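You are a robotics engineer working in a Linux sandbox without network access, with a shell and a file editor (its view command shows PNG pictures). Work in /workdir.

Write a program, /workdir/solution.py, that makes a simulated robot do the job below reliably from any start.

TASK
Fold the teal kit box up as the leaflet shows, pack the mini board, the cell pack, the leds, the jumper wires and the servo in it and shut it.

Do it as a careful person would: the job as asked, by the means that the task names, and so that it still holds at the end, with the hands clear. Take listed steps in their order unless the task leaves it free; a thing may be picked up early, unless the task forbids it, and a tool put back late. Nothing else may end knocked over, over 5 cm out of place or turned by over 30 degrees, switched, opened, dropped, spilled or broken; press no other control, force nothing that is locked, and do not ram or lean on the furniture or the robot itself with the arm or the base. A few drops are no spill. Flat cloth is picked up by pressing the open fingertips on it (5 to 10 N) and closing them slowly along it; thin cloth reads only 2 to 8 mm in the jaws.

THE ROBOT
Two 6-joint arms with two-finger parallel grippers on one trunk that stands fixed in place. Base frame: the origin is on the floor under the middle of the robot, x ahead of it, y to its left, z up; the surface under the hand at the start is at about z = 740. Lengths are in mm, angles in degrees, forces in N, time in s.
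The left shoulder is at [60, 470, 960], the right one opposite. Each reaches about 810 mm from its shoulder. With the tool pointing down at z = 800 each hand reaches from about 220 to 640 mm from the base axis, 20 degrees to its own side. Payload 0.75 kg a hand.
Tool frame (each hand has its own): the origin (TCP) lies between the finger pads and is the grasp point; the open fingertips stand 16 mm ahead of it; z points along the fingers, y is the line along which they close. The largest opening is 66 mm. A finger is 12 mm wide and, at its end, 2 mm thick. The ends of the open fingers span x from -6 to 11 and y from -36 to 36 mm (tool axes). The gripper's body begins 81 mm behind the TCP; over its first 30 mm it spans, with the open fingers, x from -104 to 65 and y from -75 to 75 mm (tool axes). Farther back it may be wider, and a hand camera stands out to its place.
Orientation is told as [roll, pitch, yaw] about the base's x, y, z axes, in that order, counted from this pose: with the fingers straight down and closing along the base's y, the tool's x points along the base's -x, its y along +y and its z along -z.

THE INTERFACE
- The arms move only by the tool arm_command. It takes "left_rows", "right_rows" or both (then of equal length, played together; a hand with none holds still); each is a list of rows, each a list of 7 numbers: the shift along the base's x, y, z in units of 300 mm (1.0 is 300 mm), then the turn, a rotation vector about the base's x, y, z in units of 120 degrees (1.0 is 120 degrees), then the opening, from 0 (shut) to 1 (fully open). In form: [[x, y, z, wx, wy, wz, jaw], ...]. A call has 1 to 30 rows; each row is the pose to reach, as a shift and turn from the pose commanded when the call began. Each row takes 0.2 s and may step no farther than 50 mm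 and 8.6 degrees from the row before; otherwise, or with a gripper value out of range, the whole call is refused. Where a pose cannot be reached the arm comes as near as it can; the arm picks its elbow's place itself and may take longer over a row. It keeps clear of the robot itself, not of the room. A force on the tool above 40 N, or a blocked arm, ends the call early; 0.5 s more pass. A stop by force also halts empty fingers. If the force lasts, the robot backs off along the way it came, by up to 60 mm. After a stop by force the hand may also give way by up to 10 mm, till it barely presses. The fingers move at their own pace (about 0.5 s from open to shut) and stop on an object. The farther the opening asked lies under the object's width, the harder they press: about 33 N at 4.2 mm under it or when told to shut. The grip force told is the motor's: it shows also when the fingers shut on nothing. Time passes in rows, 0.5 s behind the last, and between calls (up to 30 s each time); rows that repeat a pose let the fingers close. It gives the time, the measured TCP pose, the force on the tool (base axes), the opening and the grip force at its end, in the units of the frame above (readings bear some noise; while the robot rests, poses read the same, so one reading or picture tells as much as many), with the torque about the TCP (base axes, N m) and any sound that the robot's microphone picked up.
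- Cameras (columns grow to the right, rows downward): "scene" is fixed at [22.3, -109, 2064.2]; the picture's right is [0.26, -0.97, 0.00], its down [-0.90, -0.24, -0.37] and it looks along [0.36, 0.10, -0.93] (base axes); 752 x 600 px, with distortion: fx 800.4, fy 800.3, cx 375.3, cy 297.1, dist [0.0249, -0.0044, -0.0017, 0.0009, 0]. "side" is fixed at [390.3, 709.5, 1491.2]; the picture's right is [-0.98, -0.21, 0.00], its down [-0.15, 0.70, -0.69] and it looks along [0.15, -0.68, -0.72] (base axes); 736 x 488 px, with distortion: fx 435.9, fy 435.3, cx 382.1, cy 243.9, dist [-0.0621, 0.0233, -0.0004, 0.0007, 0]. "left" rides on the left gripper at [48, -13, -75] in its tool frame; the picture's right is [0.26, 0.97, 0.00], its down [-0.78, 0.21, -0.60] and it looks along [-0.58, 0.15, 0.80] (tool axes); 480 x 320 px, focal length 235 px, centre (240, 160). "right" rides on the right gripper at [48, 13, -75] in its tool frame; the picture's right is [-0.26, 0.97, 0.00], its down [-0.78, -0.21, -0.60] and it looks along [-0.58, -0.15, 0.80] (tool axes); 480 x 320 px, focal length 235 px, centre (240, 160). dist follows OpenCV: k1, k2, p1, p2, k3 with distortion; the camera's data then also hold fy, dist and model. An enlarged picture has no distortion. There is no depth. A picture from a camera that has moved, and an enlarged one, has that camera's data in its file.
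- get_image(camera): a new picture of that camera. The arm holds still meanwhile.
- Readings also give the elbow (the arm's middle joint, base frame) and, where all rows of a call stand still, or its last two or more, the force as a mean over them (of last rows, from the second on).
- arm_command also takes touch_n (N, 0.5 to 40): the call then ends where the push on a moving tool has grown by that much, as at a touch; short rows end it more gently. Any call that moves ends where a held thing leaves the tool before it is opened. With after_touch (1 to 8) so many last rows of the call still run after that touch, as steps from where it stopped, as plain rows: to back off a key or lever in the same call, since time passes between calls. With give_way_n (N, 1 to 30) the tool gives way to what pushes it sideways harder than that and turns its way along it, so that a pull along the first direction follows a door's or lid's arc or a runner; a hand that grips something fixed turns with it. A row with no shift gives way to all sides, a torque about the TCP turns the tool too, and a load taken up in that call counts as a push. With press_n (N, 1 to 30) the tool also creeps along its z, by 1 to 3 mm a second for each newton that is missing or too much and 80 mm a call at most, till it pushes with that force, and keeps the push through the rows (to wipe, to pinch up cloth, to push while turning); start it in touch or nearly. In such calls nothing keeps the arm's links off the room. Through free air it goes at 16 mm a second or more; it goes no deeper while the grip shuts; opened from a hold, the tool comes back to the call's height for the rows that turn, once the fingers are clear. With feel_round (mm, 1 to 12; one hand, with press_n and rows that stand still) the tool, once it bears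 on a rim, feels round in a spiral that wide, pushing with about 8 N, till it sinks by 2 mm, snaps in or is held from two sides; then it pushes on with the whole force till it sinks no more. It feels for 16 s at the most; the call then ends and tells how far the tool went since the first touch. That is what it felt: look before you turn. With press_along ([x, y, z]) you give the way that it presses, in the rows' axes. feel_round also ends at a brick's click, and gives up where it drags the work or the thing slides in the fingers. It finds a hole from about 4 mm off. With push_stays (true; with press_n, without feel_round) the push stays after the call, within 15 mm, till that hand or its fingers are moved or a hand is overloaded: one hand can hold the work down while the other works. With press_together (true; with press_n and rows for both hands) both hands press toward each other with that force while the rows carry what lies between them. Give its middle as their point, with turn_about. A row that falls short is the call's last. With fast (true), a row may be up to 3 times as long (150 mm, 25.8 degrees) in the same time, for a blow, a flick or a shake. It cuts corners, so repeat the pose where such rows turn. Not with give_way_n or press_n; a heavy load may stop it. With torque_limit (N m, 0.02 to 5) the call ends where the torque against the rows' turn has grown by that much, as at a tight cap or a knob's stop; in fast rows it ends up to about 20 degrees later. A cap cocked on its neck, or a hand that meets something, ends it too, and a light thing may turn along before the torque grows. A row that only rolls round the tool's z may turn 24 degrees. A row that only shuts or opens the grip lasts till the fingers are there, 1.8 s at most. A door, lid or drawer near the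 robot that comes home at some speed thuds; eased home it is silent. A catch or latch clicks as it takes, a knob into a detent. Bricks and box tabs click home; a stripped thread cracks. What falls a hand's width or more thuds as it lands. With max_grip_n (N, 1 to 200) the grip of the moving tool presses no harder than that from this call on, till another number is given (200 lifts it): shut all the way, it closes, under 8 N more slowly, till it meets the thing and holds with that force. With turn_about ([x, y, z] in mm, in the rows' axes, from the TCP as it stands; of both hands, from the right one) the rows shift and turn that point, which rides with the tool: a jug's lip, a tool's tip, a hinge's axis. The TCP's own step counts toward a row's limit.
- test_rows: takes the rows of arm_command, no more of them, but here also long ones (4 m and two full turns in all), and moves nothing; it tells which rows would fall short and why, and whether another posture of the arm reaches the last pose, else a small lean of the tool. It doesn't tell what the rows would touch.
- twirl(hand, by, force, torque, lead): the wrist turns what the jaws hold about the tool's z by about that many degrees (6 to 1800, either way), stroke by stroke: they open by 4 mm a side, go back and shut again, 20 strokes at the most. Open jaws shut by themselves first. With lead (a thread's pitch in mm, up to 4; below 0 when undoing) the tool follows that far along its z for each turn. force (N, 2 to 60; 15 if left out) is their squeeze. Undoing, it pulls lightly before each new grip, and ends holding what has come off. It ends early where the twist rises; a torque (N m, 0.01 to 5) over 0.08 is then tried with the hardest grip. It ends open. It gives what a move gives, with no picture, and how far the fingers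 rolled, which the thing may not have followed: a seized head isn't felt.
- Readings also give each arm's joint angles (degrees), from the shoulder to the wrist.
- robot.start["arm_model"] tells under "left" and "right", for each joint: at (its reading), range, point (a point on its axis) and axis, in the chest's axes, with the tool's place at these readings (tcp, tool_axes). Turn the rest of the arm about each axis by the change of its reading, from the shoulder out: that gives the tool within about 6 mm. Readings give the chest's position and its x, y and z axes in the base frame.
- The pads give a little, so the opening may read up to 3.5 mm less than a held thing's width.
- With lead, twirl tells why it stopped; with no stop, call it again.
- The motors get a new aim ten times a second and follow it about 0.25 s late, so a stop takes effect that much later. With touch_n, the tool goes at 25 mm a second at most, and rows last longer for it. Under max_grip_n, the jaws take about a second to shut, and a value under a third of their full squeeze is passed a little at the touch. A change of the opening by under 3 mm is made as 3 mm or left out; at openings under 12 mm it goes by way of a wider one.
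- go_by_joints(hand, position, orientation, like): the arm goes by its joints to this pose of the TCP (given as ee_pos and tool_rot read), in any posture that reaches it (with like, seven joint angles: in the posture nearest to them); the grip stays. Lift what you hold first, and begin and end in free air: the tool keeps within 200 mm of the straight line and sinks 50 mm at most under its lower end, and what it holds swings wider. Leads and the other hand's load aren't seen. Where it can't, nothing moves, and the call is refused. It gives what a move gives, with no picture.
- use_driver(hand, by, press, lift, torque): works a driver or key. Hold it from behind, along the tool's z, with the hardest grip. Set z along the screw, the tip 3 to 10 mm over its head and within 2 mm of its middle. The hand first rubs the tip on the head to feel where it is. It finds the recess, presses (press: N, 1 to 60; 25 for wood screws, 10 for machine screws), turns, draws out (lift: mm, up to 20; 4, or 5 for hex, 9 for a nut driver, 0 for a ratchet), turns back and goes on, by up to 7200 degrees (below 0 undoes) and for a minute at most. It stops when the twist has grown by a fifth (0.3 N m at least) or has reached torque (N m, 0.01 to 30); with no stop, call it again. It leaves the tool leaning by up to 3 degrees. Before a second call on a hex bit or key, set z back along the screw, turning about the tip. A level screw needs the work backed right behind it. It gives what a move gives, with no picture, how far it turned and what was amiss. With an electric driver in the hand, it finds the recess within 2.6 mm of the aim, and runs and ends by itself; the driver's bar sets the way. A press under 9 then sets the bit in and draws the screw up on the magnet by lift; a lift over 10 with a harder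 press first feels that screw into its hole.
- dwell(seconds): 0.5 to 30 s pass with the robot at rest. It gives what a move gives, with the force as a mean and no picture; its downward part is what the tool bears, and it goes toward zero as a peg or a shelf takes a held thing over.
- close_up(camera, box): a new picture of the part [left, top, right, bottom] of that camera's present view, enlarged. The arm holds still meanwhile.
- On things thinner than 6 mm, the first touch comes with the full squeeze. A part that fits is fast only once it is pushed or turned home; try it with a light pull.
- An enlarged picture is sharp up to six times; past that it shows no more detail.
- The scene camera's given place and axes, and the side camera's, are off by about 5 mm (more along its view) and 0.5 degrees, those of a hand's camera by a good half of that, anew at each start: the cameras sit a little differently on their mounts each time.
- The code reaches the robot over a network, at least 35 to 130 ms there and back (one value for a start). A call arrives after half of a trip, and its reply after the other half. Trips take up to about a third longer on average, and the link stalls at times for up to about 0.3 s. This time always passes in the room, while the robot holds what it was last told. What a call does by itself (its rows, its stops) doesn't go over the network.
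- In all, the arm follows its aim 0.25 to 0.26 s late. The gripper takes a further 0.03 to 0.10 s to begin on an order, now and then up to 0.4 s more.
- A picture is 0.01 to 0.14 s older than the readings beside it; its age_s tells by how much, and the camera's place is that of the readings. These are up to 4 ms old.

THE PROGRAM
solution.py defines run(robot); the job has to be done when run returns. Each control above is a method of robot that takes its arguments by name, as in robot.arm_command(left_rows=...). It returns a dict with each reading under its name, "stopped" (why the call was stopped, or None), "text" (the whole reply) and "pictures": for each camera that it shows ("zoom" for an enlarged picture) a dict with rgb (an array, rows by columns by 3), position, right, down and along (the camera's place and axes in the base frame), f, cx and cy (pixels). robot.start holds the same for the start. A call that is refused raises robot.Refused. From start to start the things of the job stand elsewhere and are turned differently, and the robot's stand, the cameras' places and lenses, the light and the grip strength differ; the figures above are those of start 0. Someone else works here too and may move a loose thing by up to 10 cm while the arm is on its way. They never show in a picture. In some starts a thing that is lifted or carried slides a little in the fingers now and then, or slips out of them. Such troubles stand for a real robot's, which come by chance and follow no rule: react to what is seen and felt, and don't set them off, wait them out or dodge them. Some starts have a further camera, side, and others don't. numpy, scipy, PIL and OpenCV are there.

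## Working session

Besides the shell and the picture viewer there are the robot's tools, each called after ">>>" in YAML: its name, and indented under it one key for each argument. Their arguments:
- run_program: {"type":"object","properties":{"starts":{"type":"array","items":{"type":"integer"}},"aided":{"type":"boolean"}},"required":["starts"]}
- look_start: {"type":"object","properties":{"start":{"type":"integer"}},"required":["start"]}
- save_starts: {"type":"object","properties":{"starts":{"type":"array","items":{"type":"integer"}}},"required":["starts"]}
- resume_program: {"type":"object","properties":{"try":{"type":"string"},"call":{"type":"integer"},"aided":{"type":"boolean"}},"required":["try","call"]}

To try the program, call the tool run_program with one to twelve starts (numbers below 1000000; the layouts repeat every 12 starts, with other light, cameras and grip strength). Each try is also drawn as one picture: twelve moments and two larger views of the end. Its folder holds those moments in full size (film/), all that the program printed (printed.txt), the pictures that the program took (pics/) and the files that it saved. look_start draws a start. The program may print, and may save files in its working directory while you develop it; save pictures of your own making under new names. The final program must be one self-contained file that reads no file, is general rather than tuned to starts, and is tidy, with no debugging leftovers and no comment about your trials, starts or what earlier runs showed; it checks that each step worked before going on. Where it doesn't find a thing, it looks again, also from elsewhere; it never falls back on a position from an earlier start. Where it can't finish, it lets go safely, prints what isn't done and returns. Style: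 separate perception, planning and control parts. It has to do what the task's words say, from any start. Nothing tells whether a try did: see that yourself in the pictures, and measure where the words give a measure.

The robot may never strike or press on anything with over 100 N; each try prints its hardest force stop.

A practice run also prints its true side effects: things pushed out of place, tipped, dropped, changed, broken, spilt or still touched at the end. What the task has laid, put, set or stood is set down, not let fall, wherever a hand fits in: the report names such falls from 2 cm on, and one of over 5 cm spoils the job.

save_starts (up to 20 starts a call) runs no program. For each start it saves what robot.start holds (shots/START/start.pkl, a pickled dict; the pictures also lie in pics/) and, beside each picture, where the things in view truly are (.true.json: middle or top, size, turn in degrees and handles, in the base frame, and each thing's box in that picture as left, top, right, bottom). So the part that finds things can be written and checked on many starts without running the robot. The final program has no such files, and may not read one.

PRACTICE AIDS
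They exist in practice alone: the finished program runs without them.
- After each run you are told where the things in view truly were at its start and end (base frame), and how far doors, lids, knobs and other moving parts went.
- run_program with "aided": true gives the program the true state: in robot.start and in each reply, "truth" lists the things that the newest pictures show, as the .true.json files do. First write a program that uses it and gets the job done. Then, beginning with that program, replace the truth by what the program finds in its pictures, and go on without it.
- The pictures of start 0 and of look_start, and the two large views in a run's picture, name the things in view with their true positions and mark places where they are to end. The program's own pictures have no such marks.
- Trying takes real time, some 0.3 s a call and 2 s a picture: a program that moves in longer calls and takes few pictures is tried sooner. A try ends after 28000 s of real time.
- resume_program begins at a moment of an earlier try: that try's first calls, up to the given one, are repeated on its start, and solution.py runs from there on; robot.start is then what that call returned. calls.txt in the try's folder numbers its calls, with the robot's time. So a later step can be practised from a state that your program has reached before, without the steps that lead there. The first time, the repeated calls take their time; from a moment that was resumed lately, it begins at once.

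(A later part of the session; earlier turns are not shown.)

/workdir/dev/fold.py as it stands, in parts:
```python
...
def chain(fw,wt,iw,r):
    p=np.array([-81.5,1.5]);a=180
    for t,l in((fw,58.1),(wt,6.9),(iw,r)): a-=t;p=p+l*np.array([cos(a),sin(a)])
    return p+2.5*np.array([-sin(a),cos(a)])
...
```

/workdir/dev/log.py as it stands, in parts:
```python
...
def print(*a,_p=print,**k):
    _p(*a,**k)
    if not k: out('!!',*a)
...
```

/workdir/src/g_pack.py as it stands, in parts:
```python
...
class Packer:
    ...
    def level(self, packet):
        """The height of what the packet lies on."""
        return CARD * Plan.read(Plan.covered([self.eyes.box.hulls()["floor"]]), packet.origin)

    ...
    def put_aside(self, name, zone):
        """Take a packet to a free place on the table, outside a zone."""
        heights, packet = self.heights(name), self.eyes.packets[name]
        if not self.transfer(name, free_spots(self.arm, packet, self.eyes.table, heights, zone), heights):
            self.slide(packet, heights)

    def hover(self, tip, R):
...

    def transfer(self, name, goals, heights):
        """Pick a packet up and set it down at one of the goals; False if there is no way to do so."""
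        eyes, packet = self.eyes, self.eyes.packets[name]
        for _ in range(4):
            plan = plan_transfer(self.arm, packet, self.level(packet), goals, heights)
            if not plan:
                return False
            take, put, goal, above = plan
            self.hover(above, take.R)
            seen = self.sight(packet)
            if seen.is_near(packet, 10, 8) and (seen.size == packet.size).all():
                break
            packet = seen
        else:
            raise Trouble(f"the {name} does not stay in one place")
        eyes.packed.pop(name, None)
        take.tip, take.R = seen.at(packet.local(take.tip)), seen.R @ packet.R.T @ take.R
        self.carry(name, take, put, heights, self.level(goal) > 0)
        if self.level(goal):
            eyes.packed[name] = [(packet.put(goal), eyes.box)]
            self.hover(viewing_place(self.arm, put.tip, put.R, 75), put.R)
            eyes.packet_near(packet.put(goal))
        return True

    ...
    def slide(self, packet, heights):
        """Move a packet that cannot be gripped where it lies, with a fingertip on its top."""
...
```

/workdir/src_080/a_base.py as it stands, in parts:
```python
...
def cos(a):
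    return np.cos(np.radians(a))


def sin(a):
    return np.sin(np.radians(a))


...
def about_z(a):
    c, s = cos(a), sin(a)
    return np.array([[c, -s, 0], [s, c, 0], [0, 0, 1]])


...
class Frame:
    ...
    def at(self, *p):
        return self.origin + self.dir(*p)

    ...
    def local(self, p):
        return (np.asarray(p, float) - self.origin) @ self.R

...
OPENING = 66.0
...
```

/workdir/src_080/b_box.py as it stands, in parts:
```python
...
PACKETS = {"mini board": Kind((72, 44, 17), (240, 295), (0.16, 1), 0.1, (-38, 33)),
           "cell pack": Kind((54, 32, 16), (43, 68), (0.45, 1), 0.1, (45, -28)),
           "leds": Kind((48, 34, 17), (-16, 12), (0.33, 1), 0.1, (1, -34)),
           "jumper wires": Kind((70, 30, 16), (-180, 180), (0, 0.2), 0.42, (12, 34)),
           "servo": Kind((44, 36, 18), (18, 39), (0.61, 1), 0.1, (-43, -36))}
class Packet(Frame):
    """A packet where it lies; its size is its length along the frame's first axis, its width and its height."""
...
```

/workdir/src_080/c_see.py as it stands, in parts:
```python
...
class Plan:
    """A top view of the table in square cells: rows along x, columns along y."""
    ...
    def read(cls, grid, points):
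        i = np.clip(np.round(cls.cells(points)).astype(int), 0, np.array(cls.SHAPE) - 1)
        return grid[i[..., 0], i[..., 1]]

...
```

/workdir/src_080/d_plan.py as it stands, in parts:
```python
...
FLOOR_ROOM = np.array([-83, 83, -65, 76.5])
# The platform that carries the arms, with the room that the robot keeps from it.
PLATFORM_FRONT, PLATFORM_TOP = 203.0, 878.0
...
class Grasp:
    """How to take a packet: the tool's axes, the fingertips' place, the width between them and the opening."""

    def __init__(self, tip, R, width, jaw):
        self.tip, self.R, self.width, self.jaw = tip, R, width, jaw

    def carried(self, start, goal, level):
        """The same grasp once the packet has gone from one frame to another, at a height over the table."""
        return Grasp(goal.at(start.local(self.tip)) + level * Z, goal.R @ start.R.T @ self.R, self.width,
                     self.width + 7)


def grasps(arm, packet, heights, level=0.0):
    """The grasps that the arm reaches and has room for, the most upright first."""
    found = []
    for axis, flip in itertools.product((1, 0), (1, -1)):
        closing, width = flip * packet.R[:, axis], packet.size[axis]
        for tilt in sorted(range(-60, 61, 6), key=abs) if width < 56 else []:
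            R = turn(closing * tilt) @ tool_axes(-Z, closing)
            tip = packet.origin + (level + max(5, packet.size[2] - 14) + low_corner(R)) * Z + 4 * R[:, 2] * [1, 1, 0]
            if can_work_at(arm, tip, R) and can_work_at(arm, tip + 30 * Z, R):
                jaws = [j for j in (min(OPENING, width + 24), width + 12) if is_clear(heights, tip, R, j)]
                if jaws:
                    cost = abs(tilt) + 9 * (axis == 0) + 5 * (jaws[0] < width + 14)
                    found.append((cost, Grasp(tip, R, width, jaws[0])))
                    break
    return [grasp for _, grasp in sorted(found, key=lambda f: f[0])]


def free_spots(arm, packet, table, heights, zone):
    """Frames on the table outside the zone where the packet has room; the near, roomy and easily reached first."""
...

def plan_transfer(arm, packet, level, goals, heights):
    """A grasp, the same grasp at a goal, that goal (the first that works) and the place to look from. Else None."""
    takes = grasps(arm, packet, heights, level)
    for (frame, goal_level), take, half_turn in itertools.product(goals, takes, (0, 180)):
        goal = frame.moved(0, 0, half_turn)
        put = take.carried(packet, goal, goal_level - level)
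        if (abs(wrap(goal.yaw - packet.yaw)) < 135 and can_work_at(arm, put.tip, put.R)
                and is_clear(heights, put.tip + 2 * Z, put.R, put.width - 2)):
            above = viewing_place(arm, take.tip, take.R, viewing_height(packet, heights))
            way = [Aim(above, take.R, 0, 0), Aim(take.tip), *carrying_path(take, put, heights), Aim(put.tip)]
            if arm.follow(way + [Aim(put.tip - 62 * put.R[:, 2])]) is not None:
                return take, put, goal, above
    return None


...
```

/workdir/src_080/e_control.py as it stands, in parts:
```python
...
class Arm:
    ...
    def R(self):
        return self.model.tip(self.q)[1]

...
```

```bash
cd /workdir && cat src/e_control.py
```

```text
# ======================================================================== control

DEAD_BAND = np.array([0.29, 0.68, 0.47, 0.2, 0.15, 0.3])      # joint friction, degrees
STIFFNESS = np.array([85, 200, 180, 45, 150, 10.0])           # N m per radian
SAG = np.array([[0, 0, 0], [1.0, 0.3, 0.5], [0, 0.3, 0.9], [0, 0, 0], [0, 0, 0], [0, 0, 0]])
ROW_TIME = 0.2
PARKING = {"left": np.array([300, 560, 1000.0]), "right": np.array([300, -540, 1000.0])}


class Aim:
    """A way point: fingertips' middle, tool axes, opening (mm) and the force to exert (N).

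    What is left out stays as it was.
    """

    def __init__(self, tip=None, R=None, jaw=None, force=None):
        self.tip = None if tip is None else np.asarray(tip, float)
        self.R = R
        self.jaw = jaw
        self.force = None if force is None else np.zeros(3) + force

    def after(self, last):
        return Aim(*(getattr(last, k) if getattr(self, k) is None else getattr(self, k)
                     for k in ("tip", "R", "jaw", "force")))

    def toward(self, other, share):
        return Aim(self.tip + share * (other.tip - self.tip),
                   turn(share * rotvec(other.R @ self.R.T)) @ self.R,
                   self.jaw + share * (other.jaw - self.jaw),
                   self.force + share * (other.force - self.force))


class Arm:
    """One arm: its latest readings, what is wanted of it and what it was last told."""

    def __init__(self, name, reading):
        self.name = name
        self.model = ArmModel(name)
        self.read(reading)
        self.drag = np.zeros(6)
        self.told = self.model.chain.forward(self.q)
        self.aim = Aim(jaw=OPENING, force=0)
        self.adopt()

    def read(self, reading):
        self.q = np.delete(reading[self.name + "_joint angles"], 2)
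        self.width = reading[self.name + "_width"]
        self.force = np.array(reading[self.name + "_ft_force"])
        self.read_pose = np.array(reading[self.name + "_ee_pos"]), from_rpy(reading[self.name + "_tool_rot"])

    @property
    def tip(self):
        return self.model.tip(self.q)[0]

    @property
    def R(self):
        return self.model.tip(self.q)[1]

    def adopt(self):
        """Take the place where the hand has got to as the one wanted."""
        self.aim = Aim(self.tip, self.R).after(self.aim)
        self.wanted = self.q.copy()

    def can_reach(self, tip, R, spare=8.0):
        q, left = self.model.joints(tip, R)
        return left > spare and joint_margin(q) > 4 and abs(q[4]) > 6

    def nearest(self, tip, R):
        """The nearest point toward the shoulder that the hand can get to."""
        for _ in range(30):
            if self.model.joints(tip, R)[1] > 8:
                break
            tip = tip + 8 * unit((self.model.chain.shoulder - tip + HAND_LENGTH * R[:, 2]) * [1, 1, 0])
        return tip

    def eased(self, tip, R):
        """A way point at this pose, turned as little as keeps the wrist's joints well inside their ranges."""
        q = self.model.joints(tip, R, self.wanted)[0]
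        return Aim(tip, self.model.tip(np.clip(q, JOINT_MIN + 10, JOINT_MAX - 10))[1] if joint_margin(q) < 10 else R)

    def follow(self, aims, near=None):
        """The joints after going straight through these way points; None if the wrist would have to turn over."""
        last, q = aims[0], self.model.joints(aims[0].tip, aims[0].R, near)[0]
        for aim in aims[1:]:
            aim = aim.after(last)
            for share in np.linspace(0.1, 1, 10):
                step = last.toward(aim, share)
                new, spare = self.model.joints(step.tip, step.R, q)
                if spare < 3 or joint_margin(new) < 3 or abs(new[4]) < 8 or np.abs(new - q).max() > 40:
                    return None
                q = new
            last = aim
        return q

    def setpoint(self, q, drag, force):
        """The pose to command so that the soft joints come to q, moving against friction."""
        J, levers = self.model.chain.statics(q)
        lead = DEAD_BAND * drag - SAG @ levers + np.degrees(J.T @ force / STIFFNESS)
        return self.model.chain.forward(q + lead)

    def rows(self, aims):
        """For each aim: the pose to command, the aim itself, its joints and their direction of travel."""
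        rows, q, drag = [], self.wanted, self.drag
        for aim in aims:
            new, spare = self.model.joints(aim.tip, aim.R, q)
            if spare < 1 or joint_margin(new) < 1:
                raise Trouble(f"the {self.name} hand cannot reach {np.round(aim.tip)}")
            drag, q = np.clip(drag + (new - q) / 0.1, -1, 1), new
            rows.append((self.setpoint(q, drag, aim.force), aim, q, drag))
        return rows


class Rig:
    """The robot's controls, in true coordinates."""

    def __init__(self, robot):
        self.robot = robot
        self.arms = {h: Arm(h, robot.start) for h in HANDS}
        self.left, self.right = self.arms["left"], self.arms["right"]
        self.clicks = 0

    def call(self, control, **arguments):
        try:
            reply = getattr(self.robot, control)(**arguments)
        except self.robot.Refused as refusal:
            raise Trouble(f"{control} was refused: {refusal}") from None
        if "left_ee_pos" in reply:
            for arm in self.arms.values():
                arm.read(reply)
        self.clicks += str(reply.get("heard")).count("click")
        return reply

    def bulk(self):
        """Balls (middle, radius) that hold both arms."""
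        balls = []
        for arm in self.arms.values():
            elbow, wrist, R, _ = arm.model.chain.links(arm.q)
            for a, b in ((arm.model.chain.shoulder, elbow), (elbow, wrist)):
                balls += [(a + (b - a) * share, 85) for share in np.linspace(0, 1, 6)]
            balls += [(arm.tip - back * R[:, 2], radius) for back, radius in ((30, 70), (120, 140))]
        return balls

    def hand_view(self, hand):
        """A picture by a hand's camera, with the joints and the camera's given mount."""
        arm = self.arms[hand]
        view = View(self.call("get_image", camera=hand)["pictures"][hand])
        p, R = arm.read_pose
        mount = (view.place - p) @ R, R.T @ view.axes
        view.place, view.axes = arm.model.camera(arm.q, mount)
        return view, arm.q.copy(), mount

    def _halted(self, hands):
        """After a stop, the commanded pose is the one from which the arm sags to where it is."""
        for arm in (self.arms[h] for h in hands):
            arm.told = arm.setpoint(arm.q, np.zeros(6), np.zeros(3))
            arm.aim = Aim(force=0).after(arm.aim)
            arm.adopt()

    def jump(self, hand, tip, R, near=None):
        """Go by the joints through free air; this also makes the commanded pose known."""
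        arm = self.arms[hand]
        q, _ = arm.model.joints(tip, R, near)
        pose = arm.model.chain.forward(q)
        reply = self.call("go_by_joints", hand=hand, position=pose[0].tolist(), orientation=to_rpy(pose[1]).tolist(),
                          like=np.insert(q, 2, 0).tolist())
        if reply["stopped"]:
            self._halted([hand])
            raise Trouble(reply["stopped"])
        arm.told, arm.drag, arm.aim = pose, np.zeros(6), Aim(force=0).after(arm.aim)
        arm.adopt()

    def move(self, speed=130.0, spin=35.0, hold=0, **paths):
        """Lead one or both hands through way points, given as left=... and right=..., in step."""
        paths = {h: p if isinstance(p, list) else [p] for h, p in paths.items()}
        fine = {h: [] for h in paths}
        last = {h: self.arms[h].aim for h in paths}
        for i in range(max(map(len, paths.values()))):
            goal = {h: p[min(i, len(p) - 1)].after(last[h]) for h, p in paths.items()}
            need = max(max(np.linalg.norm(goal[h].tip - last[h].tip) / speed,
                           np.linalg.norm(rotvec(goal[h].R @ last[h].R.T)) / spin,
                           np.linalg.norm(goal[h].force - last[h].force) / 20) for h in paths)
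            n = max(1, int(np.ceil(need / ROW_TIME - 1e-6)))
            for h in paths:
                fine[h] += [last[h].toward(goal[h], k / n) for k in range(1, n + 1)]
            last = goal
        rows = {h: self.arms[h].rows(fine[h] + fine[h][-1:] * hold) for h in paths}
        while any(rows.values()):
            rows = self._within_limits(rows)
            done = self._send({h: r[:30] for h, r in rows.items()})
            rows = {h: r[done:] for h, r in rows.items()}

    def _within_limits(self, rows):
        """Split rows that step farther than the interface allows."""
        out = {h: [] for h in rows}
        before = {h: self.arms[h].told for h in rows}
        for step in zip(*rows.values()):
            shifts = {h: (r[0][0] - before[h][0], rotvec(r[0][1] @ before[h][1].T)) for h, r in zip(rows, step)}
            n = 1 + int(max(max(np.linalg.norm(d) / 47, np.linalg.norm(w) / 8.3) for d, w in shifts.values()))
            for h, row in zip(rows, step):
                (p, R), (d, w) = before[h], shifts[h]
                out[h] += [((p + d * k / n, turn(w * k / n) @ R),) + row[1:] for k in range(1, n + 1)]
                before[h] = row[0]
        return out

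    def _send(self, rows):
        """Play rows; gives how many of them were done."""
        arguments = {}
        for h, part in rows.items():
            p0, R0 = self.arms[h].told
            arguments[h + "_rows"] = [
                np.r_[(p - p0) / 300, rotvec(R @ R0.T) / 120, np.clip(aim.jaw / OPENING, 0, 1)].tolist()
                for (p, R), aim, _, _ in part]
        reply = self.call("arm_command", **arguments)
        stopped = reply["stopped"] or ""
        row = re.search(r"row (\d+)", stopped)
        done = min(int(row[1]) if row else 30, len(next(iter(rows.values()))))
        for h, part in rows.items():
            arm = self.arms[h]
            arm.told, arm.aim, arm.wanted, arm.drag = part[done - 1]
        if "left the tool" in stopped:       # also comes when a fold gives way between the fingers
            for arm in (self.arms[h] for h in rows):
                arm.told = arm.setpoint(arm.q, np.zeros(6), np.zeros(3))
            return max(done - 1, 1)
        if stopped or "out of reach" in reply["text"]:
            self._halted(rows)
            raise Trouble(stopped or "a pose was out of reach")
        return done

    def rise(self, hand, height):
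        """Stop pushing and go up to at least this height over the table."""
        arm = self.arms[hand]
        if arm.aim.force.any():
            arm.adopt()
            self.move(**{hand: Aim(force=0)})
        if arm.aim.tip[2] < TABLE + height - 5:
            self.move(**{hand: arm.eased(arm.nearest(np.r_[arm.aim.tip[:2], TABLE + height], arm.aim.R), arm.aim.R)})

    def back_off(self, hand, distance):
        """Stop pushing and draw the fingers back along themselves."""
        arm = self.arms[hand]
        arm.adopt()
        self.move(**{hand: [Aim(force=0), Aim(arm.tip - distance * arm.R[:, 2])]})

    def travel(self, hand, tip, R, jaw, height, near=None):
        """Go up to a height, across, and down to a pose, in the usual posture or else the one near given joints."""
        arm = self.arms[hand]
        self.rise(hand, height)
        over = Aim(arm.nearest(np.r_[tip[:2], max(tip[2], TABLE + height)], R), R, jaw)
        posture, reached = arm.model.joints(over.tip, R, near)[0], arm.follow([arm.aim, over], arm.wanted)
        if reached is None or np.abs(reached - posture).max() > 1:
            self.rise(hand, 170)
            self.jump(hand, arm.nearest(np.r_[tip[:2], max(over.tip[2], TABLE + 190)], R), R, posture)
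        self.move(speed=200, spin=40, **{hand: [over, Aim(tip)]})

    def park(self, *hands):
        """Take hands up and aside, out of the scene camera's way."""
        for hand in hands:
            if np.linalg.norm(self.arms[hand].tip - PARKING[hand]) > 40:
                self.rise(hand, 170)
                self.jump(hand, PARKING[hand], DOWN)
```

```bash
cd /workdir && ls shots | head -50 | tr '\n' ' '; ls shots/100; python3 - <<'E'
import json,glob,numpy as np
for s in range(108,120):
    f=sorted(glob.glob(f'/workdir/shots/{s}/pics/*scene*.true.json'))
    if not f: f=sorted(glob.glob(f'/workdir/shots/{s}/*scene*.true.json'))
    j=json.load(open(f[0]))
    if s==108: print(json.dumps(j)[:1500])
E
ls runs/081_start1007; cat runs/081_start1007/printed.txt
```

```text
0 1 10 100 101 102 103 104 105 106 107 108 109 11 110 111 112 113 114 115 116 117 118 119 168 169 170 171 172 173 174 175 176 177 178 179 180 181 182 183 184 185 186 187 2 204 205 206 207 208 pics
start.pkl
{"time_s": 0.0, "things": [{"name": "teal kit box", "centre": [443.0, 68.0, 741.0], "size": [183.0, 163.0, 3.0], "yaw": 9.0, "tilt": 0, "foot_top_z": [740.0, 743.0], "box": [295, 252, 433, 387]}, {"name": "mini board", "centre": [384.0, -216.0, 748.0], "size": [72.0, 44.0, 17.0], "yaw": -107.0, "tilt": 0, "foot_top_z": [740.0, 757.0], "box": [473, 202, 522, 245]}, {"name": "teal kit box inside", "top": [443.0, 70.0, 743.0], "size": [156.0, 126.0], "yaw": 9.0}, {"name": "cell pack", "centre": [647.0, -316.0, 748.0], "size": [54.0, 32.0, 16.0], "yaw": -90.0, "tilt": 0, "foot_top_z": [740.0, 756.0], "box": [408, 83, 439, 116]}, {"name": "leds", "centre": [450.0, -325.0, 748.0], "size": [48.0, 34.0, 17.0], "yaw": -126.0, "tilt": 0, "foot_top_z": [740.0, 757.0], "box": [492, 146, 523, 173]}, {"name":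 "jumper wires", "centre": [676.0, -205.0, 748.0], "size": [70.0, 30.0, 16.0], "yaw": 17.0, "tilt": 0, "foot_top_z": [740.0, 756.0], "box": [352, 114, 392, 145]}, {"name": "servo", "centre": [485.0, -204.0, 749.0], "size": [44.0, 36.0, 18.0], "yaw": 90.0, "tilt": 0, "foot_top_z": [740.0, 758.0], "box": [434, 177, 466, 209]}, {"name": "teal kit box left side", "centre": [324.0, 50.0, 741.0], "moves": "turns", "axis": [-0.15, 0.99, 0.0], "pivot": [353.0, 54.0, 741.0], "now": 0.0, "shut_open": [90.0, 0.0], "box": [385, 324, 449, 404]}, {"name": "teal kit box left back ear", "centre": [308.0, 156.0, 741.0], "handles": [[316.0, 180.0, 741.0]], "moves": "turns", "axis": [0.99, 0.15, 0.0], "p
calls.txt
film
film.png
kept.pkl
pics
printed.txt
solution.py
pack the jumper wires: the jumper wires lies elsewhere than it seemed
Stopped: could not pack the jumper wires. Not done: packing, shutting the lid.
```

```bash
cd /workdir && cat > /tmp/t3.py <<'E'
import json,glob,numpy as np
names=["mini board","cell pack","leds","jumper wires","servo"]
L={}
for s in range(108,120):
    f=sorted(glob.glob(f'/workdir/shots/{s}/pics/*scene*.true.json'))
    j=json.load(open(f[0]));row=[]
    for t in j['things']:
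        if t['name'] in names:
            c=np.array(t['centre'][:2]);d=c-[60,-470];az=np.degrees(np.arctan2(d[1],d[0]))
            L.setdefault(s%12,[]).append((t['name'],*c,t['yaw']))
            row.append(f"{t['name'][:4]} r{np.hypot(*d):.0f} rel{(t['yaw']-az+90)%180-90:4.0f}")
    print(s%12,' | '.join(row))
json.dump(L,open('/tmp/lay.json','w'))
E
python3 /tmp/t3.py; grep -l "no longer where\|lies elsewhere" runs/07*/printed.txt runs/08*/printed.txt | wc -l;  ls -d runs/07* runs/08* | wc -l; cat dev/dry.py
```

```text
0 mini r412 rel  35 | cell r607 rel  75 | leds r416 rel  34 | jump r671 rel  -6 | serv r501 rel  58
1 mini r384 rel  54 | cell r556 rel  64 | leds r322 rel  20 | jump r474 rel -48 | serv r536 rel  81
2 mini r273 rel  26 | cell r333 rel -35 | leds r389 rel -86 | jump r403 rel  -6 | serv r598 rel -59
3 mini r322 rel  26 | cell r336 rel  28 | leds r502 rel  46 | jump r234 rel  61 | serv r420 rel  68
4 mini r422 rel -64 | cell r532 rel -22 | leds r629 rel  59 | jump r694 rel   7 | serv r348 rel -22
5 mini r355 rel  10 | cell r485 rel -57 | leds r591 rel  77 | jump r423 rel  21 | serv r489 rel  33
6 mini r253 rel  46 | cell r603 rel -80 | leds r405 rel  46 | jump r565 rel  60 | serv r326 rel  88
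7 mini r272 rel  -1 | cell r380 rel -57 | leds r512 rel   6 | jump r535 rel  -0 | serv r416 rel  68
8 mini r368 rel -39 | cell r556 rel -17 | leds r559 rel -25 | jump r385 rel  43 | serv r670 rel -59
9 mini r390 rel -66 | cell r424 rel  68 | leds r274 rel  41 | jump r536 rel -71 | serv r363 rel  84
10 mini r327 rel -63 | cell r393 rel -10 | leds r615 rel -17 | jump r496 rel  57 | serv r489 rel  67
11 mini r517 rel -25 | cell r552 rel  55 | leds r425 rel -25 | jump r702 rel  24 | serv r613 rel -39
3
103
"""kinematic dry run of all steps round their stations: python3 dev/dry.py N_random [names]"""
import glob,pickle,sys,collections
for _f in sorted(glob.glob('/workdir/src/[a-y]*.py')): exec(compile(open(_f).read(),_f,'exec'))
class Fake:
    class Refused(Exception): pass
    start=pickle.load(open('/workdir/shots/1/start.pkl','rb'))
def send(s,rows):
    for h,p in rows.items():
        a=s.arms[h]
        for r in p:
            if np.abs(r[2]-a.q).max()>30: s.warn.add('jump')
            s.spare=min(s.spare,a.model.joints(r[1].tip,r[1].R,r[2])[1]);a.q=r[2];s.margin=min(s.margin,joint_margin(r[2]))
            (t,R)=r[0];x,_,z=(t+TIP*R[:,2]+hand_shape(round(r[1].jaw/11)*11)@R.T).T;s.plat=min(s.plat,np.r_[x[z<865],999].min())
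        a.told,a.aim,a.wanted,a.drag=p[-1];a.width=a.aim.jaw
    return 30
def jump(s,h,tip,R,near=None):
    s.jumps=getattr(s,"jumps",0)+1;a=s.arms[h];a.q,sp=a.model.joints(tip,R,near);assert sp>0;joint_margin(a.q)<0 and s.warn.add("jumplimit");a.told=a.model.chain.forward(a.q);a.aim=Aim(force=0).after(a.aim);a.adopt()
Rig._send=send;Rig.jump=jump;Eyes.look=lambda s,*d:s.box
job=Job(Fake());f=job.folder;rig=job.rig;rig.warn=set();rig.spare=rig.margin=rig.plat=999
class T: inside=np.full(Plan.SHAPE,50.)
job.eyes.table=T
W={'near wall':85,'far wall':85};E={e:88 for e in EARS}
steps=[('near wall',{},'NW',lambda:f.fold_wall(-1,0)),('far wall',{},'FAR',lambda:f.fold_wall(1,0)),('near wall',W,'NW2',lambda:f.fold_wall(-1,1)),('far wall',W,'FAR2',lambda:f.fold_wall(1,1))]
steps+=[('front',W,e,lambda s=s:f.fold_ear(*s)) for e,s in EARS.items()]
steps+=[('front',W|E,'sq',lambda:f.square_walls([-1,1],0)),('front',W|E,'WT',lambda:f.crease_wall_top(0)),('front',W|E,'front',lambda:f.fold_front(0)),('front',W|E|{'wall top':90},'front2',lambda:f.fold_front(1))]
steps+=[('front',W|E,'tow',lambda:f.tow([Frame(395+off[0],-135+off[1],0)]))]
steps+=[('near wing',{},'nwg',lambda:f.fold_wing(-1,0)),('lid',{},'fwg',lambda:f.fold_wing(1,0)),('lid',{'near wing':70},'nwg2',lambda:f.fold_wing(-1,1)),('lid',{'far wing':70},'fwg2',lambda:f.fold_wing(1,1)),('lid',{},'TK',lambda:f.crease_tuck(0)),('lid',{},'BW',f.fold_back_wall),('lid',{'back wall':28},'shut',f.shut_lid),('lid',{'back wall':40,'lid':30},'shut2',f.shut_lid)]
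ERR=[list(pickle.load(open(k,'rb')).values())[0]['arms'] for k in glob.glob('/workdir/runs/05[26]*/kept.pkl')]
for st,folds,name,act in steps:
    if sys.argv[2:] and name not in sys.argv[2:]: continue
    x,y,yaw=(TRAY_STATIONS|LID_STATIONS)[st];o=[];rng=np.random.default_rng(0);M=[]
    for i in range(int(sys.argv[1])):
        e=ERR[i%len(ERR)]
        for h in HANDS: rig.arms[h].model.errors=e[h][0];jump(rig,h,PARKING[h],DOWN)
        off=np.mean([e[h][0][6:8] for h in HANDS],0);a=rng.uniform(0,360);r=rng.choice([5,10,14])
        ri=rng.choice([0,0,20,40,52]);dx=r*cos(a)+('near' in st)*rng.choice([0,0,-8,20,30])-ri/2*(st=='far wall');dy=r*sin(a)-(st in TRAY_STATIONS)*ri;da=rng.choice([-3.5,0,3.5])
        job.eyes.box=Box(x+dx+off[0],y+dy+off[1],yaw+da,folds);rig.warn=set();rig.spare=rig.margin=rig.plat=999;rig.jumps=0
        try: act()
        except Trouble as t:
            import traceback;rig.warn.add(str(t)[4:9]+' '+[f'{x.name}:{x.lineno}' for x in traceback.extract_tb(t.__traceback__) if 'fold.py' in x.filename and x.name!='work'][-1])
        if rig.warn: o.append((round(dx),round(dy),float(da),*rig.warn))
        M.append((rig.spare,rig.margin,rig.plat,rig.jumps))
    print(name,'min spare,margin,platform',np.min(M,0).round(),np.mean(M,0).round(1),len(o),o[:6],flush=True)
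```

```bash
cd /workdir && cat > /tmp/e.py <<'E'
import sys;sys.path.insert(0,'dev');from ed import *
sub('src/d_plan.py',
('''    """How to take a packet: the tool's axes, the fingertips' place, the width between them and the opening."""

    def __init__(self, tip, R, width, jaw):
        self.tip, self.R, self.width, self.jaw = tip, R, width, jaw
''','''    """How to take a packet: the tool's axes, the fingertips' place, the width between them and the opening.

    The jaws turn the packet by skew degrees as they shut on it.
    """

    def __init__(self, tip, R, width, jaw, skew=0):
        self.tip, self.R, self.width, self.jaw, self.skew = tip, R, width, jaw, skew
'''),
('''        return Grasp(goal.at(start.local(self.tip)) + level * Z, goal.R @ start.R.T @ self.R, self.width,
                     self.width + 7)
''','''        return Grasp(goal.at(start.local(self.tip)) + level * Z, about_z(goal.yaw - start.yaw - self.skew) @ self.R,
                     self.width, self.width + 7)
'''),
('''def grasps(arm, packet, heights, level=0.0):
    """The grasps that the arm reaches and has room for, the most upright first."""
    found = []
    for axis, flip in itertools.product((1, 0), (1, -1)):
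        closing, width = flip * packet.R[:, axis], packet.size[axis]
''','''def grasps(arm, packet, heights, level, grips=SQUARE_GRIPS):
    """The grasps that the arm reaches and has room for, the most upright first."""
    found = []
    for (end, skew), axis, flip in itertools.product(grips, (1, 0), (1, -1)):
        closing, width = flip * about_z(skew) @ packet.R[:, axis], packet.size[axis]
        spot = packet.origin + end * (packet.size[1 - axis] / 2 - 11) * packet.R[:, 1 - axis]
        span = width / cos(skew) + 12 * sin(abs(skew))
'''),
('''for tilt in sorted(range(-60, 61, 6), key=abs) if width < 56 else []:''','''for tilt in sorted(range(-60, 61, 6), key=abs) if span < 56 else []:'''),
('''            tip = packet.origin + (level + max(5''','''            tip = spot + (level + max(5'''),
('''(min(OPENING, width + 24), width + 12)''','''(min(OPENING, span + 24), span + 12)'''),
('''                    cost = abs(tilt) + 9 * (axis == 0) + 5 * (jaws[0] < width + 14)
                    found.append((cost, Grasp(tip, R, width, jaws[0])))
''','''                    cost = abs(tilt) + 9 * (axis == 0) + 5 * (jaws[0] < span + 14) + 2 * abs(skew)
                    found.append((cost, Grasp(tip, R, width, jaws[0], skew)))
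'''),
('''def plan_transfer(arm, packet, level, goals, heights):''','''def plan_transfer(arm, packet, level, goals, heights, grips):'''),
('''    takes = grasps(arm, packet, heights, level)
''','''    takes = grasps(arm, packet, heights, level, grips)[:4]
'''),
('''# The platform that carries''','''# Ways to grip a packet: toward which of its ends (0 is the middle) and by how many degrees askew.
SQUARE_GRIPS = [(0, 0)]
END_GRIPS = list(itertools.product((-1, 1), (0, -10, 10, -20, 20, -30, 30)))
# The platform that carries'''))
sub('src/g_pack.py',
('''        if not self.transfer(name, free_spots(self.arm, packet, self.eyes.table, heights, zone), heights):
            self.slide(packet, heights)
''','''        spots = free_spots(self.arm, packet, self.eyes.table, heights, zone)
        if not any(self.transfer(name, spots, heights, grips) for grips in (SQUARE_GRIPS, END_GRIPS)):
            self.slide(self.eyes.packets[name], heights)
'''),
('''    def transfer(self, name, goals, heights):''','''    def transfer(self, name, goals, heights, grips=SQUARE_GRIPS):'''),
('''plan_transfer(self.arm, packet, self.level(packet), goals, heights)''','''plan_transfer(self.arm, packet, self.level(packet), goals, heights, grips)'''))
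E
python3 /tmp/e.py; cat > /tmp/t2.py <<'E'
import sys,json,time;sys.argv,A=['x','0','none'],sys.argv
exec(open('/workdir/dev/dry.py').read())
arm=rig.right;H=np.zeros(Plan.SHAPE,np.float32);sh=arm.model.chain.shoulder
for name in PACKETS:
  row=[]
  for rel in (0,15,30,45,60,75,90):
    best=[0,0]
    for i,g in enumerate((SQUARE_GRIPS,END_GRIPS)):
      for r in range(max(best[0],560),800,8):
        p=Packet(name,*(sh+about_z(27)@X*r)[:2],27+rel,PACKETS[name].size)
        t=time.time();ok=grasps(arm,p,H,0,g);t=time.time()-t
        if ok: best[i]=r
        elif r>max(best)+12: break
    row.append(best)
  print(name,row,round(t,2),flush=True)
E
python3 /tmp/t2.py; grep -n "def packet_near" -A32 src/c_see.py
```

```text
mini board [[720, 744], [720, 752], [696, 744], [664, 720], [624, 680], [600, 640], [584, 608]] 0.07
cell pack [[720, 736], [720, 736], [696, 736], [664, 728], [696, 704], [720, 720], [720, 728]] 0.1
leds [[720, 736], [720, 736], [696, 736], [664, 728], [696, 728], [720, 728], [720, 728]] 0.16
jumper wires [[720, 744], [720, 744], [696, 744], [664, 736], [624, 704], [600, 664], [584, 632]] 0.09
servo [[720, 736], [720, 736], [696, 728], [664, 728], [696, 728], [720, 728], [720, 728]] 0.15
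482:    def packet_near(self, packet):
483-        """Look for a packet with the right hand's camera, and else with the scene camera around its last place."""
484-        seen = (find_packets(self.rig.hand_view("right")[0]).get(packet.name)
485-                or find_packets(self.view([packet.origin], 150)).get(packet.name))
486-        if seen and packet.name in self.packed:
487-            self.packed[packet.name].append((seen, self.box))
488-        return seen
```

```bash
cd /workdir && sh dev/dev.sh "'081_start1007',610,before='job.tries[\"pack the jumper wires\"]=2'" && cat dev/dev.sh && cat dev/wrapper.py 2>/dev/null | head -120; ls dev
```

```text
printf "import sys; sys.path.insert(0,'/workdir/dev')\nfrom log import dev\nrun=dev($1)\n" > /workdir/solution.py
__pycache__
brief.sh
build.sh
bw.py
cal_6.pkl
cast.py
col.py
collect.py
dev.sh
dry.py
drydrag.py
ed.py
ends.py
fold.py
full1.py
full2.py
geo.py
kin.py
last.sh
lay.py
lib.py
lifts.py
lint.py
load.py
log.py
looks.py
mc.py
mont.py
pk.py
pk_test.py
probe.py
rect.py
shots_6.pkl
slot.py
vis.py
walls.py
x.py
```

>>> resume_program:
  try: "081_start1007"
  call: 610
  aided: true

```text
start 1007: the program ran to its end; ended at 978 s after 54 calls; force stops 0; side effects: none; picture: runs/085_start1007/film.png
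truly, at the start (base frame, mm): teal kit box middle [472.0, 147.0, 741.0], turned -18.0 degrees; mini board middle [519.0, -233.0, 748.0], turned 2.0 degrees; teal kit box inside top [473.0, 148.0, 743.0], turned -18.0 degrees; cell pack middle [499.0, -135.0, 748.0], turned 92.0 degrees; leds middle [392.0, -205.0, 748.0], turned 14.0 degrees; jumper wires middle [671.0, -125.0, 748.0], turned 53.0 degrees; servo middle [617.0, -213.0, 749.0], turned 166.0 degrees; teal kit box left front ear middle [324.0, 83.0, 741.0], turned to -0.0 degrees (shut 90.0, open 0.0); teal kit box left side middle [358.0, 185.0, 741.0], turned to 0.0 degrees (shut 90.0, open 0.0); teal kit box front wall middle [437.0, 42.0, 741.0], turned to -0.0 degrees (shut 90.0, open 0.0); teal kit box wall top middle [427.0, 11.0, 741.0], turned to -0.0 degrees (shut 90.0, open 0.0); teal kit box inner wall middle [417.0, -19.0, 741.0], turned to -0.0 degrees (shut 90.0, open 0.0); teal kit box left back ear middle [392.0, 287.0, 741.0], turned to 0.0 degrees (shut 90.0, open 0.0); teal kit box right front ear middle [553.0, 7.0, 741.0], turned to -0.0 degrees (shut 90.0, open 0.0); teal kit box back wall middle [508.0, 252.0, 741.0], turned to -0.0 degrees (shut 90.0, open 0.0); teal kit box right side middle [587.0, 109.0, 741.0], turned to -0.0 degrees (shut 90.0, open 0.0)
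truly, at the end (base frame, mm): teal kit box middle [395.0, -127.0, 741.0], turned 0.0 degrees; mini board middle [356.0, -93.0, 751.0], turned 91.0 degrees; teal kit box inside top [395.0, -125.0, 743.0], turned 0.0 degrees; cell pack middle [440.0, -158.0, 751.0], turned 90.0 degrees; leds middle [398.0, -165.0, 751.0], turned -92.0 degrees; jumper wires middle [722.0, -127.0, 748.0], turned 42.0 degrees; servo middle [351.0, -164.0, 752.0], turned 91.0 degrees; purple keycap middle [395.0, 542.0, 746.0], turned -92.0 degrees; green keycap middle [395.0, 592.0, 746.0], turned -88.0 degrees; orange keycap middle [395.0, 492.0, 746.0], turned -87.0 degrees; blue keycap middle [447.0, 542.0, 746.0], turned -94.0 degrees; white keycap middle [447.0, 592.0, 746.0], turned -96.0 degrees; red keycap middle [447.0, 492.0, 746.0], turned -90.0 degrees; yellow keycap middle [499.0, 542.0, 746.0], turned -83.0 degrees; pink keycap middle [499.0, 592.0, 746.0], turned -89.0 degrees; keypad case middle [495.0, 712.0, 757.0], turned -90.0 degrees
truly, parts that move: teal kit box left front ear turns from 90 (shut) to 0 (open) degrees: -0 at the start, -0 to 89.6 on the way, 89.6 at the end; teal kit box left side turns from 90 (shut) to 0 (open) degrees: 0 at the start, 0 to 0 on the way, 0 at the end; teal kit box front wall turns from 90 (shut) to 0 (open) degrees: -0 at the start, -0 to 89.5 on the way, 89.5 at the end; teal kit box wall top turns from 90 (shut) to 0 (open) degrees: -0 at the start, -0 to 89.5 on the way, 89.5 at the end; teal kit box inner wall turns from 90 (shut) to 0 (open) degrees: -0 at the start, -0 to 89.8 on the way, 89.8 at the end; teal kit box left back ear turns from 90 (shut) to 0 (open) degrees: 0 at the start, 0 to 0 on the way, 0 at the end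; teal kit box right front ear turns from 90 (shut) to 0 (open) degrees: -0 at the start, -0 to 89.6 on the way, 89.6 at the end; teal kit box back wall turns from 90 (shut) to 0 (open) degrees: -0 at the start, -0 to 27.5 on the way, 27.5 at the end
```

```bash
cd /workdir && cat runs/085_start1007/printed.txt | cut -c1-260 | tail -50; cat dev/log.py
```

```text
"""development wrapper: logs moves and looks against the truth, keeps state for resuming"""
import glob,pickle,json,time,os,sys,traceback
for _f in sorted(glob.glob('/workdir/src/[a-y]*.py')): exec(compile(open(_f).read(),_f,'exec'))
np.set_printoptions(precision=1,suppress=True,linewidth=200)
NAMES={'left side':'near wall','right side':'far wall','left front ear':'near front ear','right front ear':'far front ear','left back ear':'near back ear','right back ear':'far back ear','left lid wing':'near wing','right lid wing':'far wing','lid flap':'tuck'}
SH={'near wall':'NW','far wall':'FAR','near front ear':'nfe','far front ear':'ffe','near back ear':'nbe','far back ear':'fbe','front wall':'FW','wall top':'WT','inner wall':'IW','back wall':'BW','lid':'LID','near wing':'nwg','far wing':'fwg','tuck':'TK'}
class S: n=0;T={};said={};job=None;kept={};extra='';off=None;t0=time.time();ts=0
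def out(*a):
    with open('log.txt','a') as f: print(*a,file=f)
def print(*a,_p=print,**k):
    _p(*a,**k)
    if not k: out('!!',*a)
def note(r):
    S.ts=r.get('time_s',S.ts)
    for t in r.get('truth',[]): S.T[t['name']]=t
def truefolds(): return {NAMES.get(n[13:],n[13:]):t['now'] for n,t in S.T.items() if 'now' in t and n.startswith('teal')}
def state():
    o='';b=S.T.get('teal kit box')
    if b:
        p=np.r_[b['centre'],b['yaw'],b['tilt']]
        if 'box' not in S.said or np.abs(p-S.said['box']).max()>1.9: S.said['box']=p;o+='box(%.0f,%.0f,%.0f y%.0f t%.0f) '%tuple(p-[0,0,741,0,0])
    for n,v in truefolds().items():
        if abs(v-S.said.get(n,0))>1.4: S.said[n]=v;o+=f'{SH[n]}={v:.0f} '
    return o
_call=Rig.call
def call(s,control,**k):
    S.n+=1;r=_call(s,control,**k);note(r)
    if r.get('stopped'): S.extra+=' STOP:'+r['stopped'][:60]
    if r.get('heard'): S.extra+=' heard:'+str(r['heard'])
    return r
Rig.call=call
def where():
    f=[x for x in traceback.extract_stack() if 'src/' in x.filename and 'control' not in x.filename and x.name not in('work','move','see_unmoved','hold')]
    return f'{f[-1].name}:{f[-1].lineno}' if f else ''
_move=Rig.move
def move(s,**k):
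    try: _move(s,**k)
    finally:
        B=S.job.box or Frame(0,0,0);f=lambda v,k=0:','.join(f'{x:.{k}f}' for x in v);o=f'  {S.n} {where()}'
        for h in HANDS:
            if h in k and (not(isinstance(k[h],list) and k[h][-1].tip is None) or len([x for x in HANDS if x in k])==1):
                a=s.arms[h];o+=f" {h[0].upper()} {f(B.local(a.tip))} e {f((a.tip-a.aim.tip)@B.R)} F {f(a.force@B.R)}"+(f" w{a.width}" if a.width>a.aim.jaw+1 else '')
        out(o,'|',state()+S.extra);S.extra=''
Rig.move=move
_fit=fit_box
def fit_box(*a,**k):
    r=_fit(*a,**k);S.share=r[1];return r
_look=Eyes.look
def look(s,*doubts):
    b=_look(s,*doubts);t=S.T.get('teal kit box');o=''
    if t:
        d=np.r_[b.origin[:2]-t['centre'][:2],b.yaw-t['yaw']]
        if S.off is None: S.off=d
        o=f'err {d-S.off}'
    T=truefolds();names=[n for d in doubts for n in d]
    out(f"{'' if doubts else '  '}{S.n} look {b.origin[:2]} {b.yaw:.1f} q{S.share:.2f} {o}",' '.join(f"{SH[n]}={b[n]:.0f}"+(f"({T[n]:.0f})" if n in T and abs(T[n]-b[n])>1.5 else '') for n in SH if n in names or n in T and abs(T[n]-b[n])>4))
    return b
Eyes.look=look
_cal=calibrate_arm
def calibrate_arm(model,shots,touches=()):
    t=time.time();pickle.dump([(cv2.imencode('.png',v.rgb)[1],q,m,(*b.origin[:2],b.yaw)) for v,q,m,b in shots],open(f'shots_{model.chain.sign}.pkl','wb'))
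    dz=[round(model.tip(q)[0][2]-z,1) for q,z in touches];r=_cal(model,shots,touches);touches and out('cal dz',*dz,len(shots),r[0],round(r[1],2),model.errors,round(time.time()-t));return r
_pn=Eyes.packet_near
def packet_near(s,q):
    n=S.n;p=_pn(s,q);out('  hand sees' if S.n==n+1 else '!! scene sees',q.name,p and (p.origin-q.origin)[:2],p and round(wrap(p.yaw-q.yaw,180)),p and p.size)
    return p
Eyes.packet_near=packet_near
_take=Job.take
def take(s,step):
    e=s.eyes;S.kept[S.n]=dict(arms={h:(a.model.errors,) for h,a in s.rig.arms.items()},box=(*e.box.origin[:2],e.box.yaw,e.box.folds),errors=e.errors,stations={k:(*f.origin[:2],f.yaw) for k,f in s.stations.items()},tries=dict(s.tries),todo=len(s.to_do),heard=s.rig.clicks,packed={n:[((*p.origin[:2],p.yaw,p.size),(*b.origin[:2],b.yaw)) for p,b in l] for n,l in e.packed.items()},off=S.off,scene=S.scene)
    pickle.dump(S.kept,open('kept.pkl','wb'))
    out(f'== {S.n} {step.name} (sim {S.ts:.0f} real {time.time()-S.t0:.0f})')
    if S.stop and S.stop in step.name: raise Trouble('stop asked')
    _take(s,step)
Job.take=take
def dev(run_no=None,call=0,stop=None,before=None):
    def go(robot):
        S.stop=stop;S.kept={};S.T={};S.said={};S.off=None;S.n=0;S.t0=time.time();note(robot.start);K=None
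        if run_no:
            S.kept={k:v for k,v in pickle.load(open(glob.glob(f'/workdir/runs/{run_no}*/kept.pkl')[0],'rb')).items() if k<=call};K=S.kept[call]
            robot.start.setdefault('pictures',{})['scene']=K['scene']
            if 'left_ee_pos' not in robot.start: robot.start.update(robot.dwell(seconds=.5));robot.start['pictures']={'scene':K['scene']};call_=1
            else: call_=0
        S.scene={k:(np.zeros_like(v) if k=='rgb' else v) for k,v in robot.start['pictures']['scene'].items()}
        S.job=job=Job(robot)
        try:
            if K:
                S.n=call+call_;S.off=K['off'];e=job.eyes;e.box=Box(*K['box']);e.errors=K['errors'];job.stations={k:Frame(*v) for k,v in K['stations'].items()}
                job.tries.update(K['tries']);job.passed={n for n in PANELS if e.box[n]>68 and any('ear' in k for k in K['tries'])};job.to_do=job.to_do[-K['todo']:];job.rig.clicks=K['heard'] if isinstance(K['heard'],int) else K['heard'].count('click');job.stations.setdefault('near wing',job.stations['lid']);e.packed={n:[(Packet(n,*p),Frame(*b)) for p,b in (l if isinstance(l,list) else [l])] for n,l in K.get('packed',{}).items()}
                for h,a in job.rig.arms.items(): a.model.errors=K['arms'][h][0];job.rig.jump(h,PARKING[h],DOWN)
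                before and exec(before,globals(),dict(job=job,e=e,f=job.folder))
                e.survey();job.table=e.table
            else: job.prepare();out('stations',[(round(f.origin[0]),round(f.origin[1])) for k,f in job.stations.items()],'cam',job.eyes.errors,'off',S.off,'found',len(job.eyes.packets),'edge',[Plan.POINTS[job.table.top[:,int(Plan.cells(np.array([0,y]))[1])].argmax(),0,0] for y in (-50,80)])
            job.work();out('DONE',S.n,f'sim {S.ts:.0f} real {time.time()-S.t0:.0f}',{SH[k]:round(v) for k,v in truefolds().items()})
        except Exception as e: out('ERR',repr(e),' < '.join(f'{x.name}:{x.lineno}' for x in traceback.extract_tb(e.__traceback__)[::-1]))
    return go
```

```bash
cd /workdir && cut -c1-220 runs/085_start1007/log.txt | tail -50
```

```text
== 616 pack the jumper wires (sim 893 real 4)
  617 hover:35 R 236,-81,108 e -1,2,-0 F -7,-1,3 | box(395,-127,0 y0 t0) FAR=89 ffe=90 WT=90 FW=90 IW=90 fbe=85 
  hand sees jumper wires [-2.4  0.9] 0 [70. 30. 16.]
  619 slide:125 R 237,-82,108 e 0,1,0 F -6,-2,1 | 
  620 slide:126 R 289,-27,38 e -0,2,2 F -8,-3,3 | 
  621 slide:127 R 303,-16,17 e 0,-1,-3 F -7,-2,8 | 
  622 slide:128 R 242,-37,4 e -5,-2,-16 F 7,2,-6 | BW=28 
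  623 slide:129 R 217,-63,35 e 2,0,-2 F 5,3,-4 | nfe=90 
  624 clear_view:108 R 215,-65,168 e 0,-1,-2 F -0,1,-4 | 
  626 look [ 402.2 -121.4] 0.4 q0.81 err [ 1.4 -0.2  0.6] fbe=90(85)
== 628 pack the jumper wires (sim 914 real 11)
  629 hover:35 R 233,-79,108 e -1,2,0 F -6,-2,2 | 
  hand sees jumper wires [-2.   0.5] 0 [70. 30. 16.]
  631 slide:125 R 234,-79,108 e 1,2,0 F -3,-2,3 | 
  632 slide:126 R 286,-25,38 e -0,2,2 F -8,-3,3 | 
  633 slide:127 R 299,-13,17 e -0,0,-3 F -7,-2,8 | 
  634 slide:128 R 236,-36,3 e -7,-2,-17 F 8,3,-6 | 
  635 slide:129 R 211,-63,35 e 1,-1,-1 F 6,3,-5 | 
  636 clear_view:108 R 211,-62,168 e 1,-0,-2 F -1,-0,-2 | 
  638 look [ 402.4 -121.4] 0.4 q0.82 err [ 1.5 -0.3  0.6] fbe=90(85)
== 640 pack the jumper wires (sim 933 real 19)
  641 hover:35 R 232,-78,107 e -1,3,-1 F -6,-2,2 | 
  hand sees jumper wires [-3.5  0.2] 0 [70. 30. 16.]
  643 slide:125 R 232,-79,108 e -1,3,-0 F -5,-2,2 | 
  644 slide:126 R 284,-25,39 e -0,2,3 F -8,-3,3 | 
  645 slide:127 R 298,-14,17 e -0,-1,-3 F -5,-2,6 | 
  646 slide:128 R 235,-36,3 e -7,-2,-17 F 7,2,-6 | 
  647 slide:129 R 211,-63,35 e 3,-1,-1 F 7,3,-4 | 
  648 clear_view:108 R 210,-65,167 e 1,-3,-3 F 0,-1,-4 | 
  650 look [ 402.4 -121.4] 0.5 q0.83 err [ 1.5 -0.3  0.6] fbe=89(85)
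== 652 pack the jumper wires (sim 955 real 29)
  653 hover:35 R 232,-79,107 e -1,2,-1 F -6,-3,2 | 
  hand sees jumper wires [-2.2  0.5] 0 [70. 30. 16.]
  655 slide:125 R 233,-79,107 e 0,2,-0 F -5,-1,2 | 
  656 slide:126 R 284,-26,38 e -1,1,2 F -9,-2,3 | 
  657 slide:127 R 299,-14,17 e -0,-0,-2 F -6,-2,5 | 
  658 slide:128 R 236,-35,3 e -7,-2,-17 F 7,2,-5 | 
  659 slide:129 R 213,-63,36 e 3,-1,-0 F 6,3,-4 | 
  660 clear_view:108 R 211,-65,168 e 2,-3,-2 F -1,0,-4 | 
  662 look [ 402.4 -121.4] 0.5 q0.83 err [ 1.6 -0.2  0.6] 
== 664 pack the jumper wires (sim 977 real 39)
ERR Trouble('could not pack the jumper wires') take:94 < take:74 < work:88 < go:94
```

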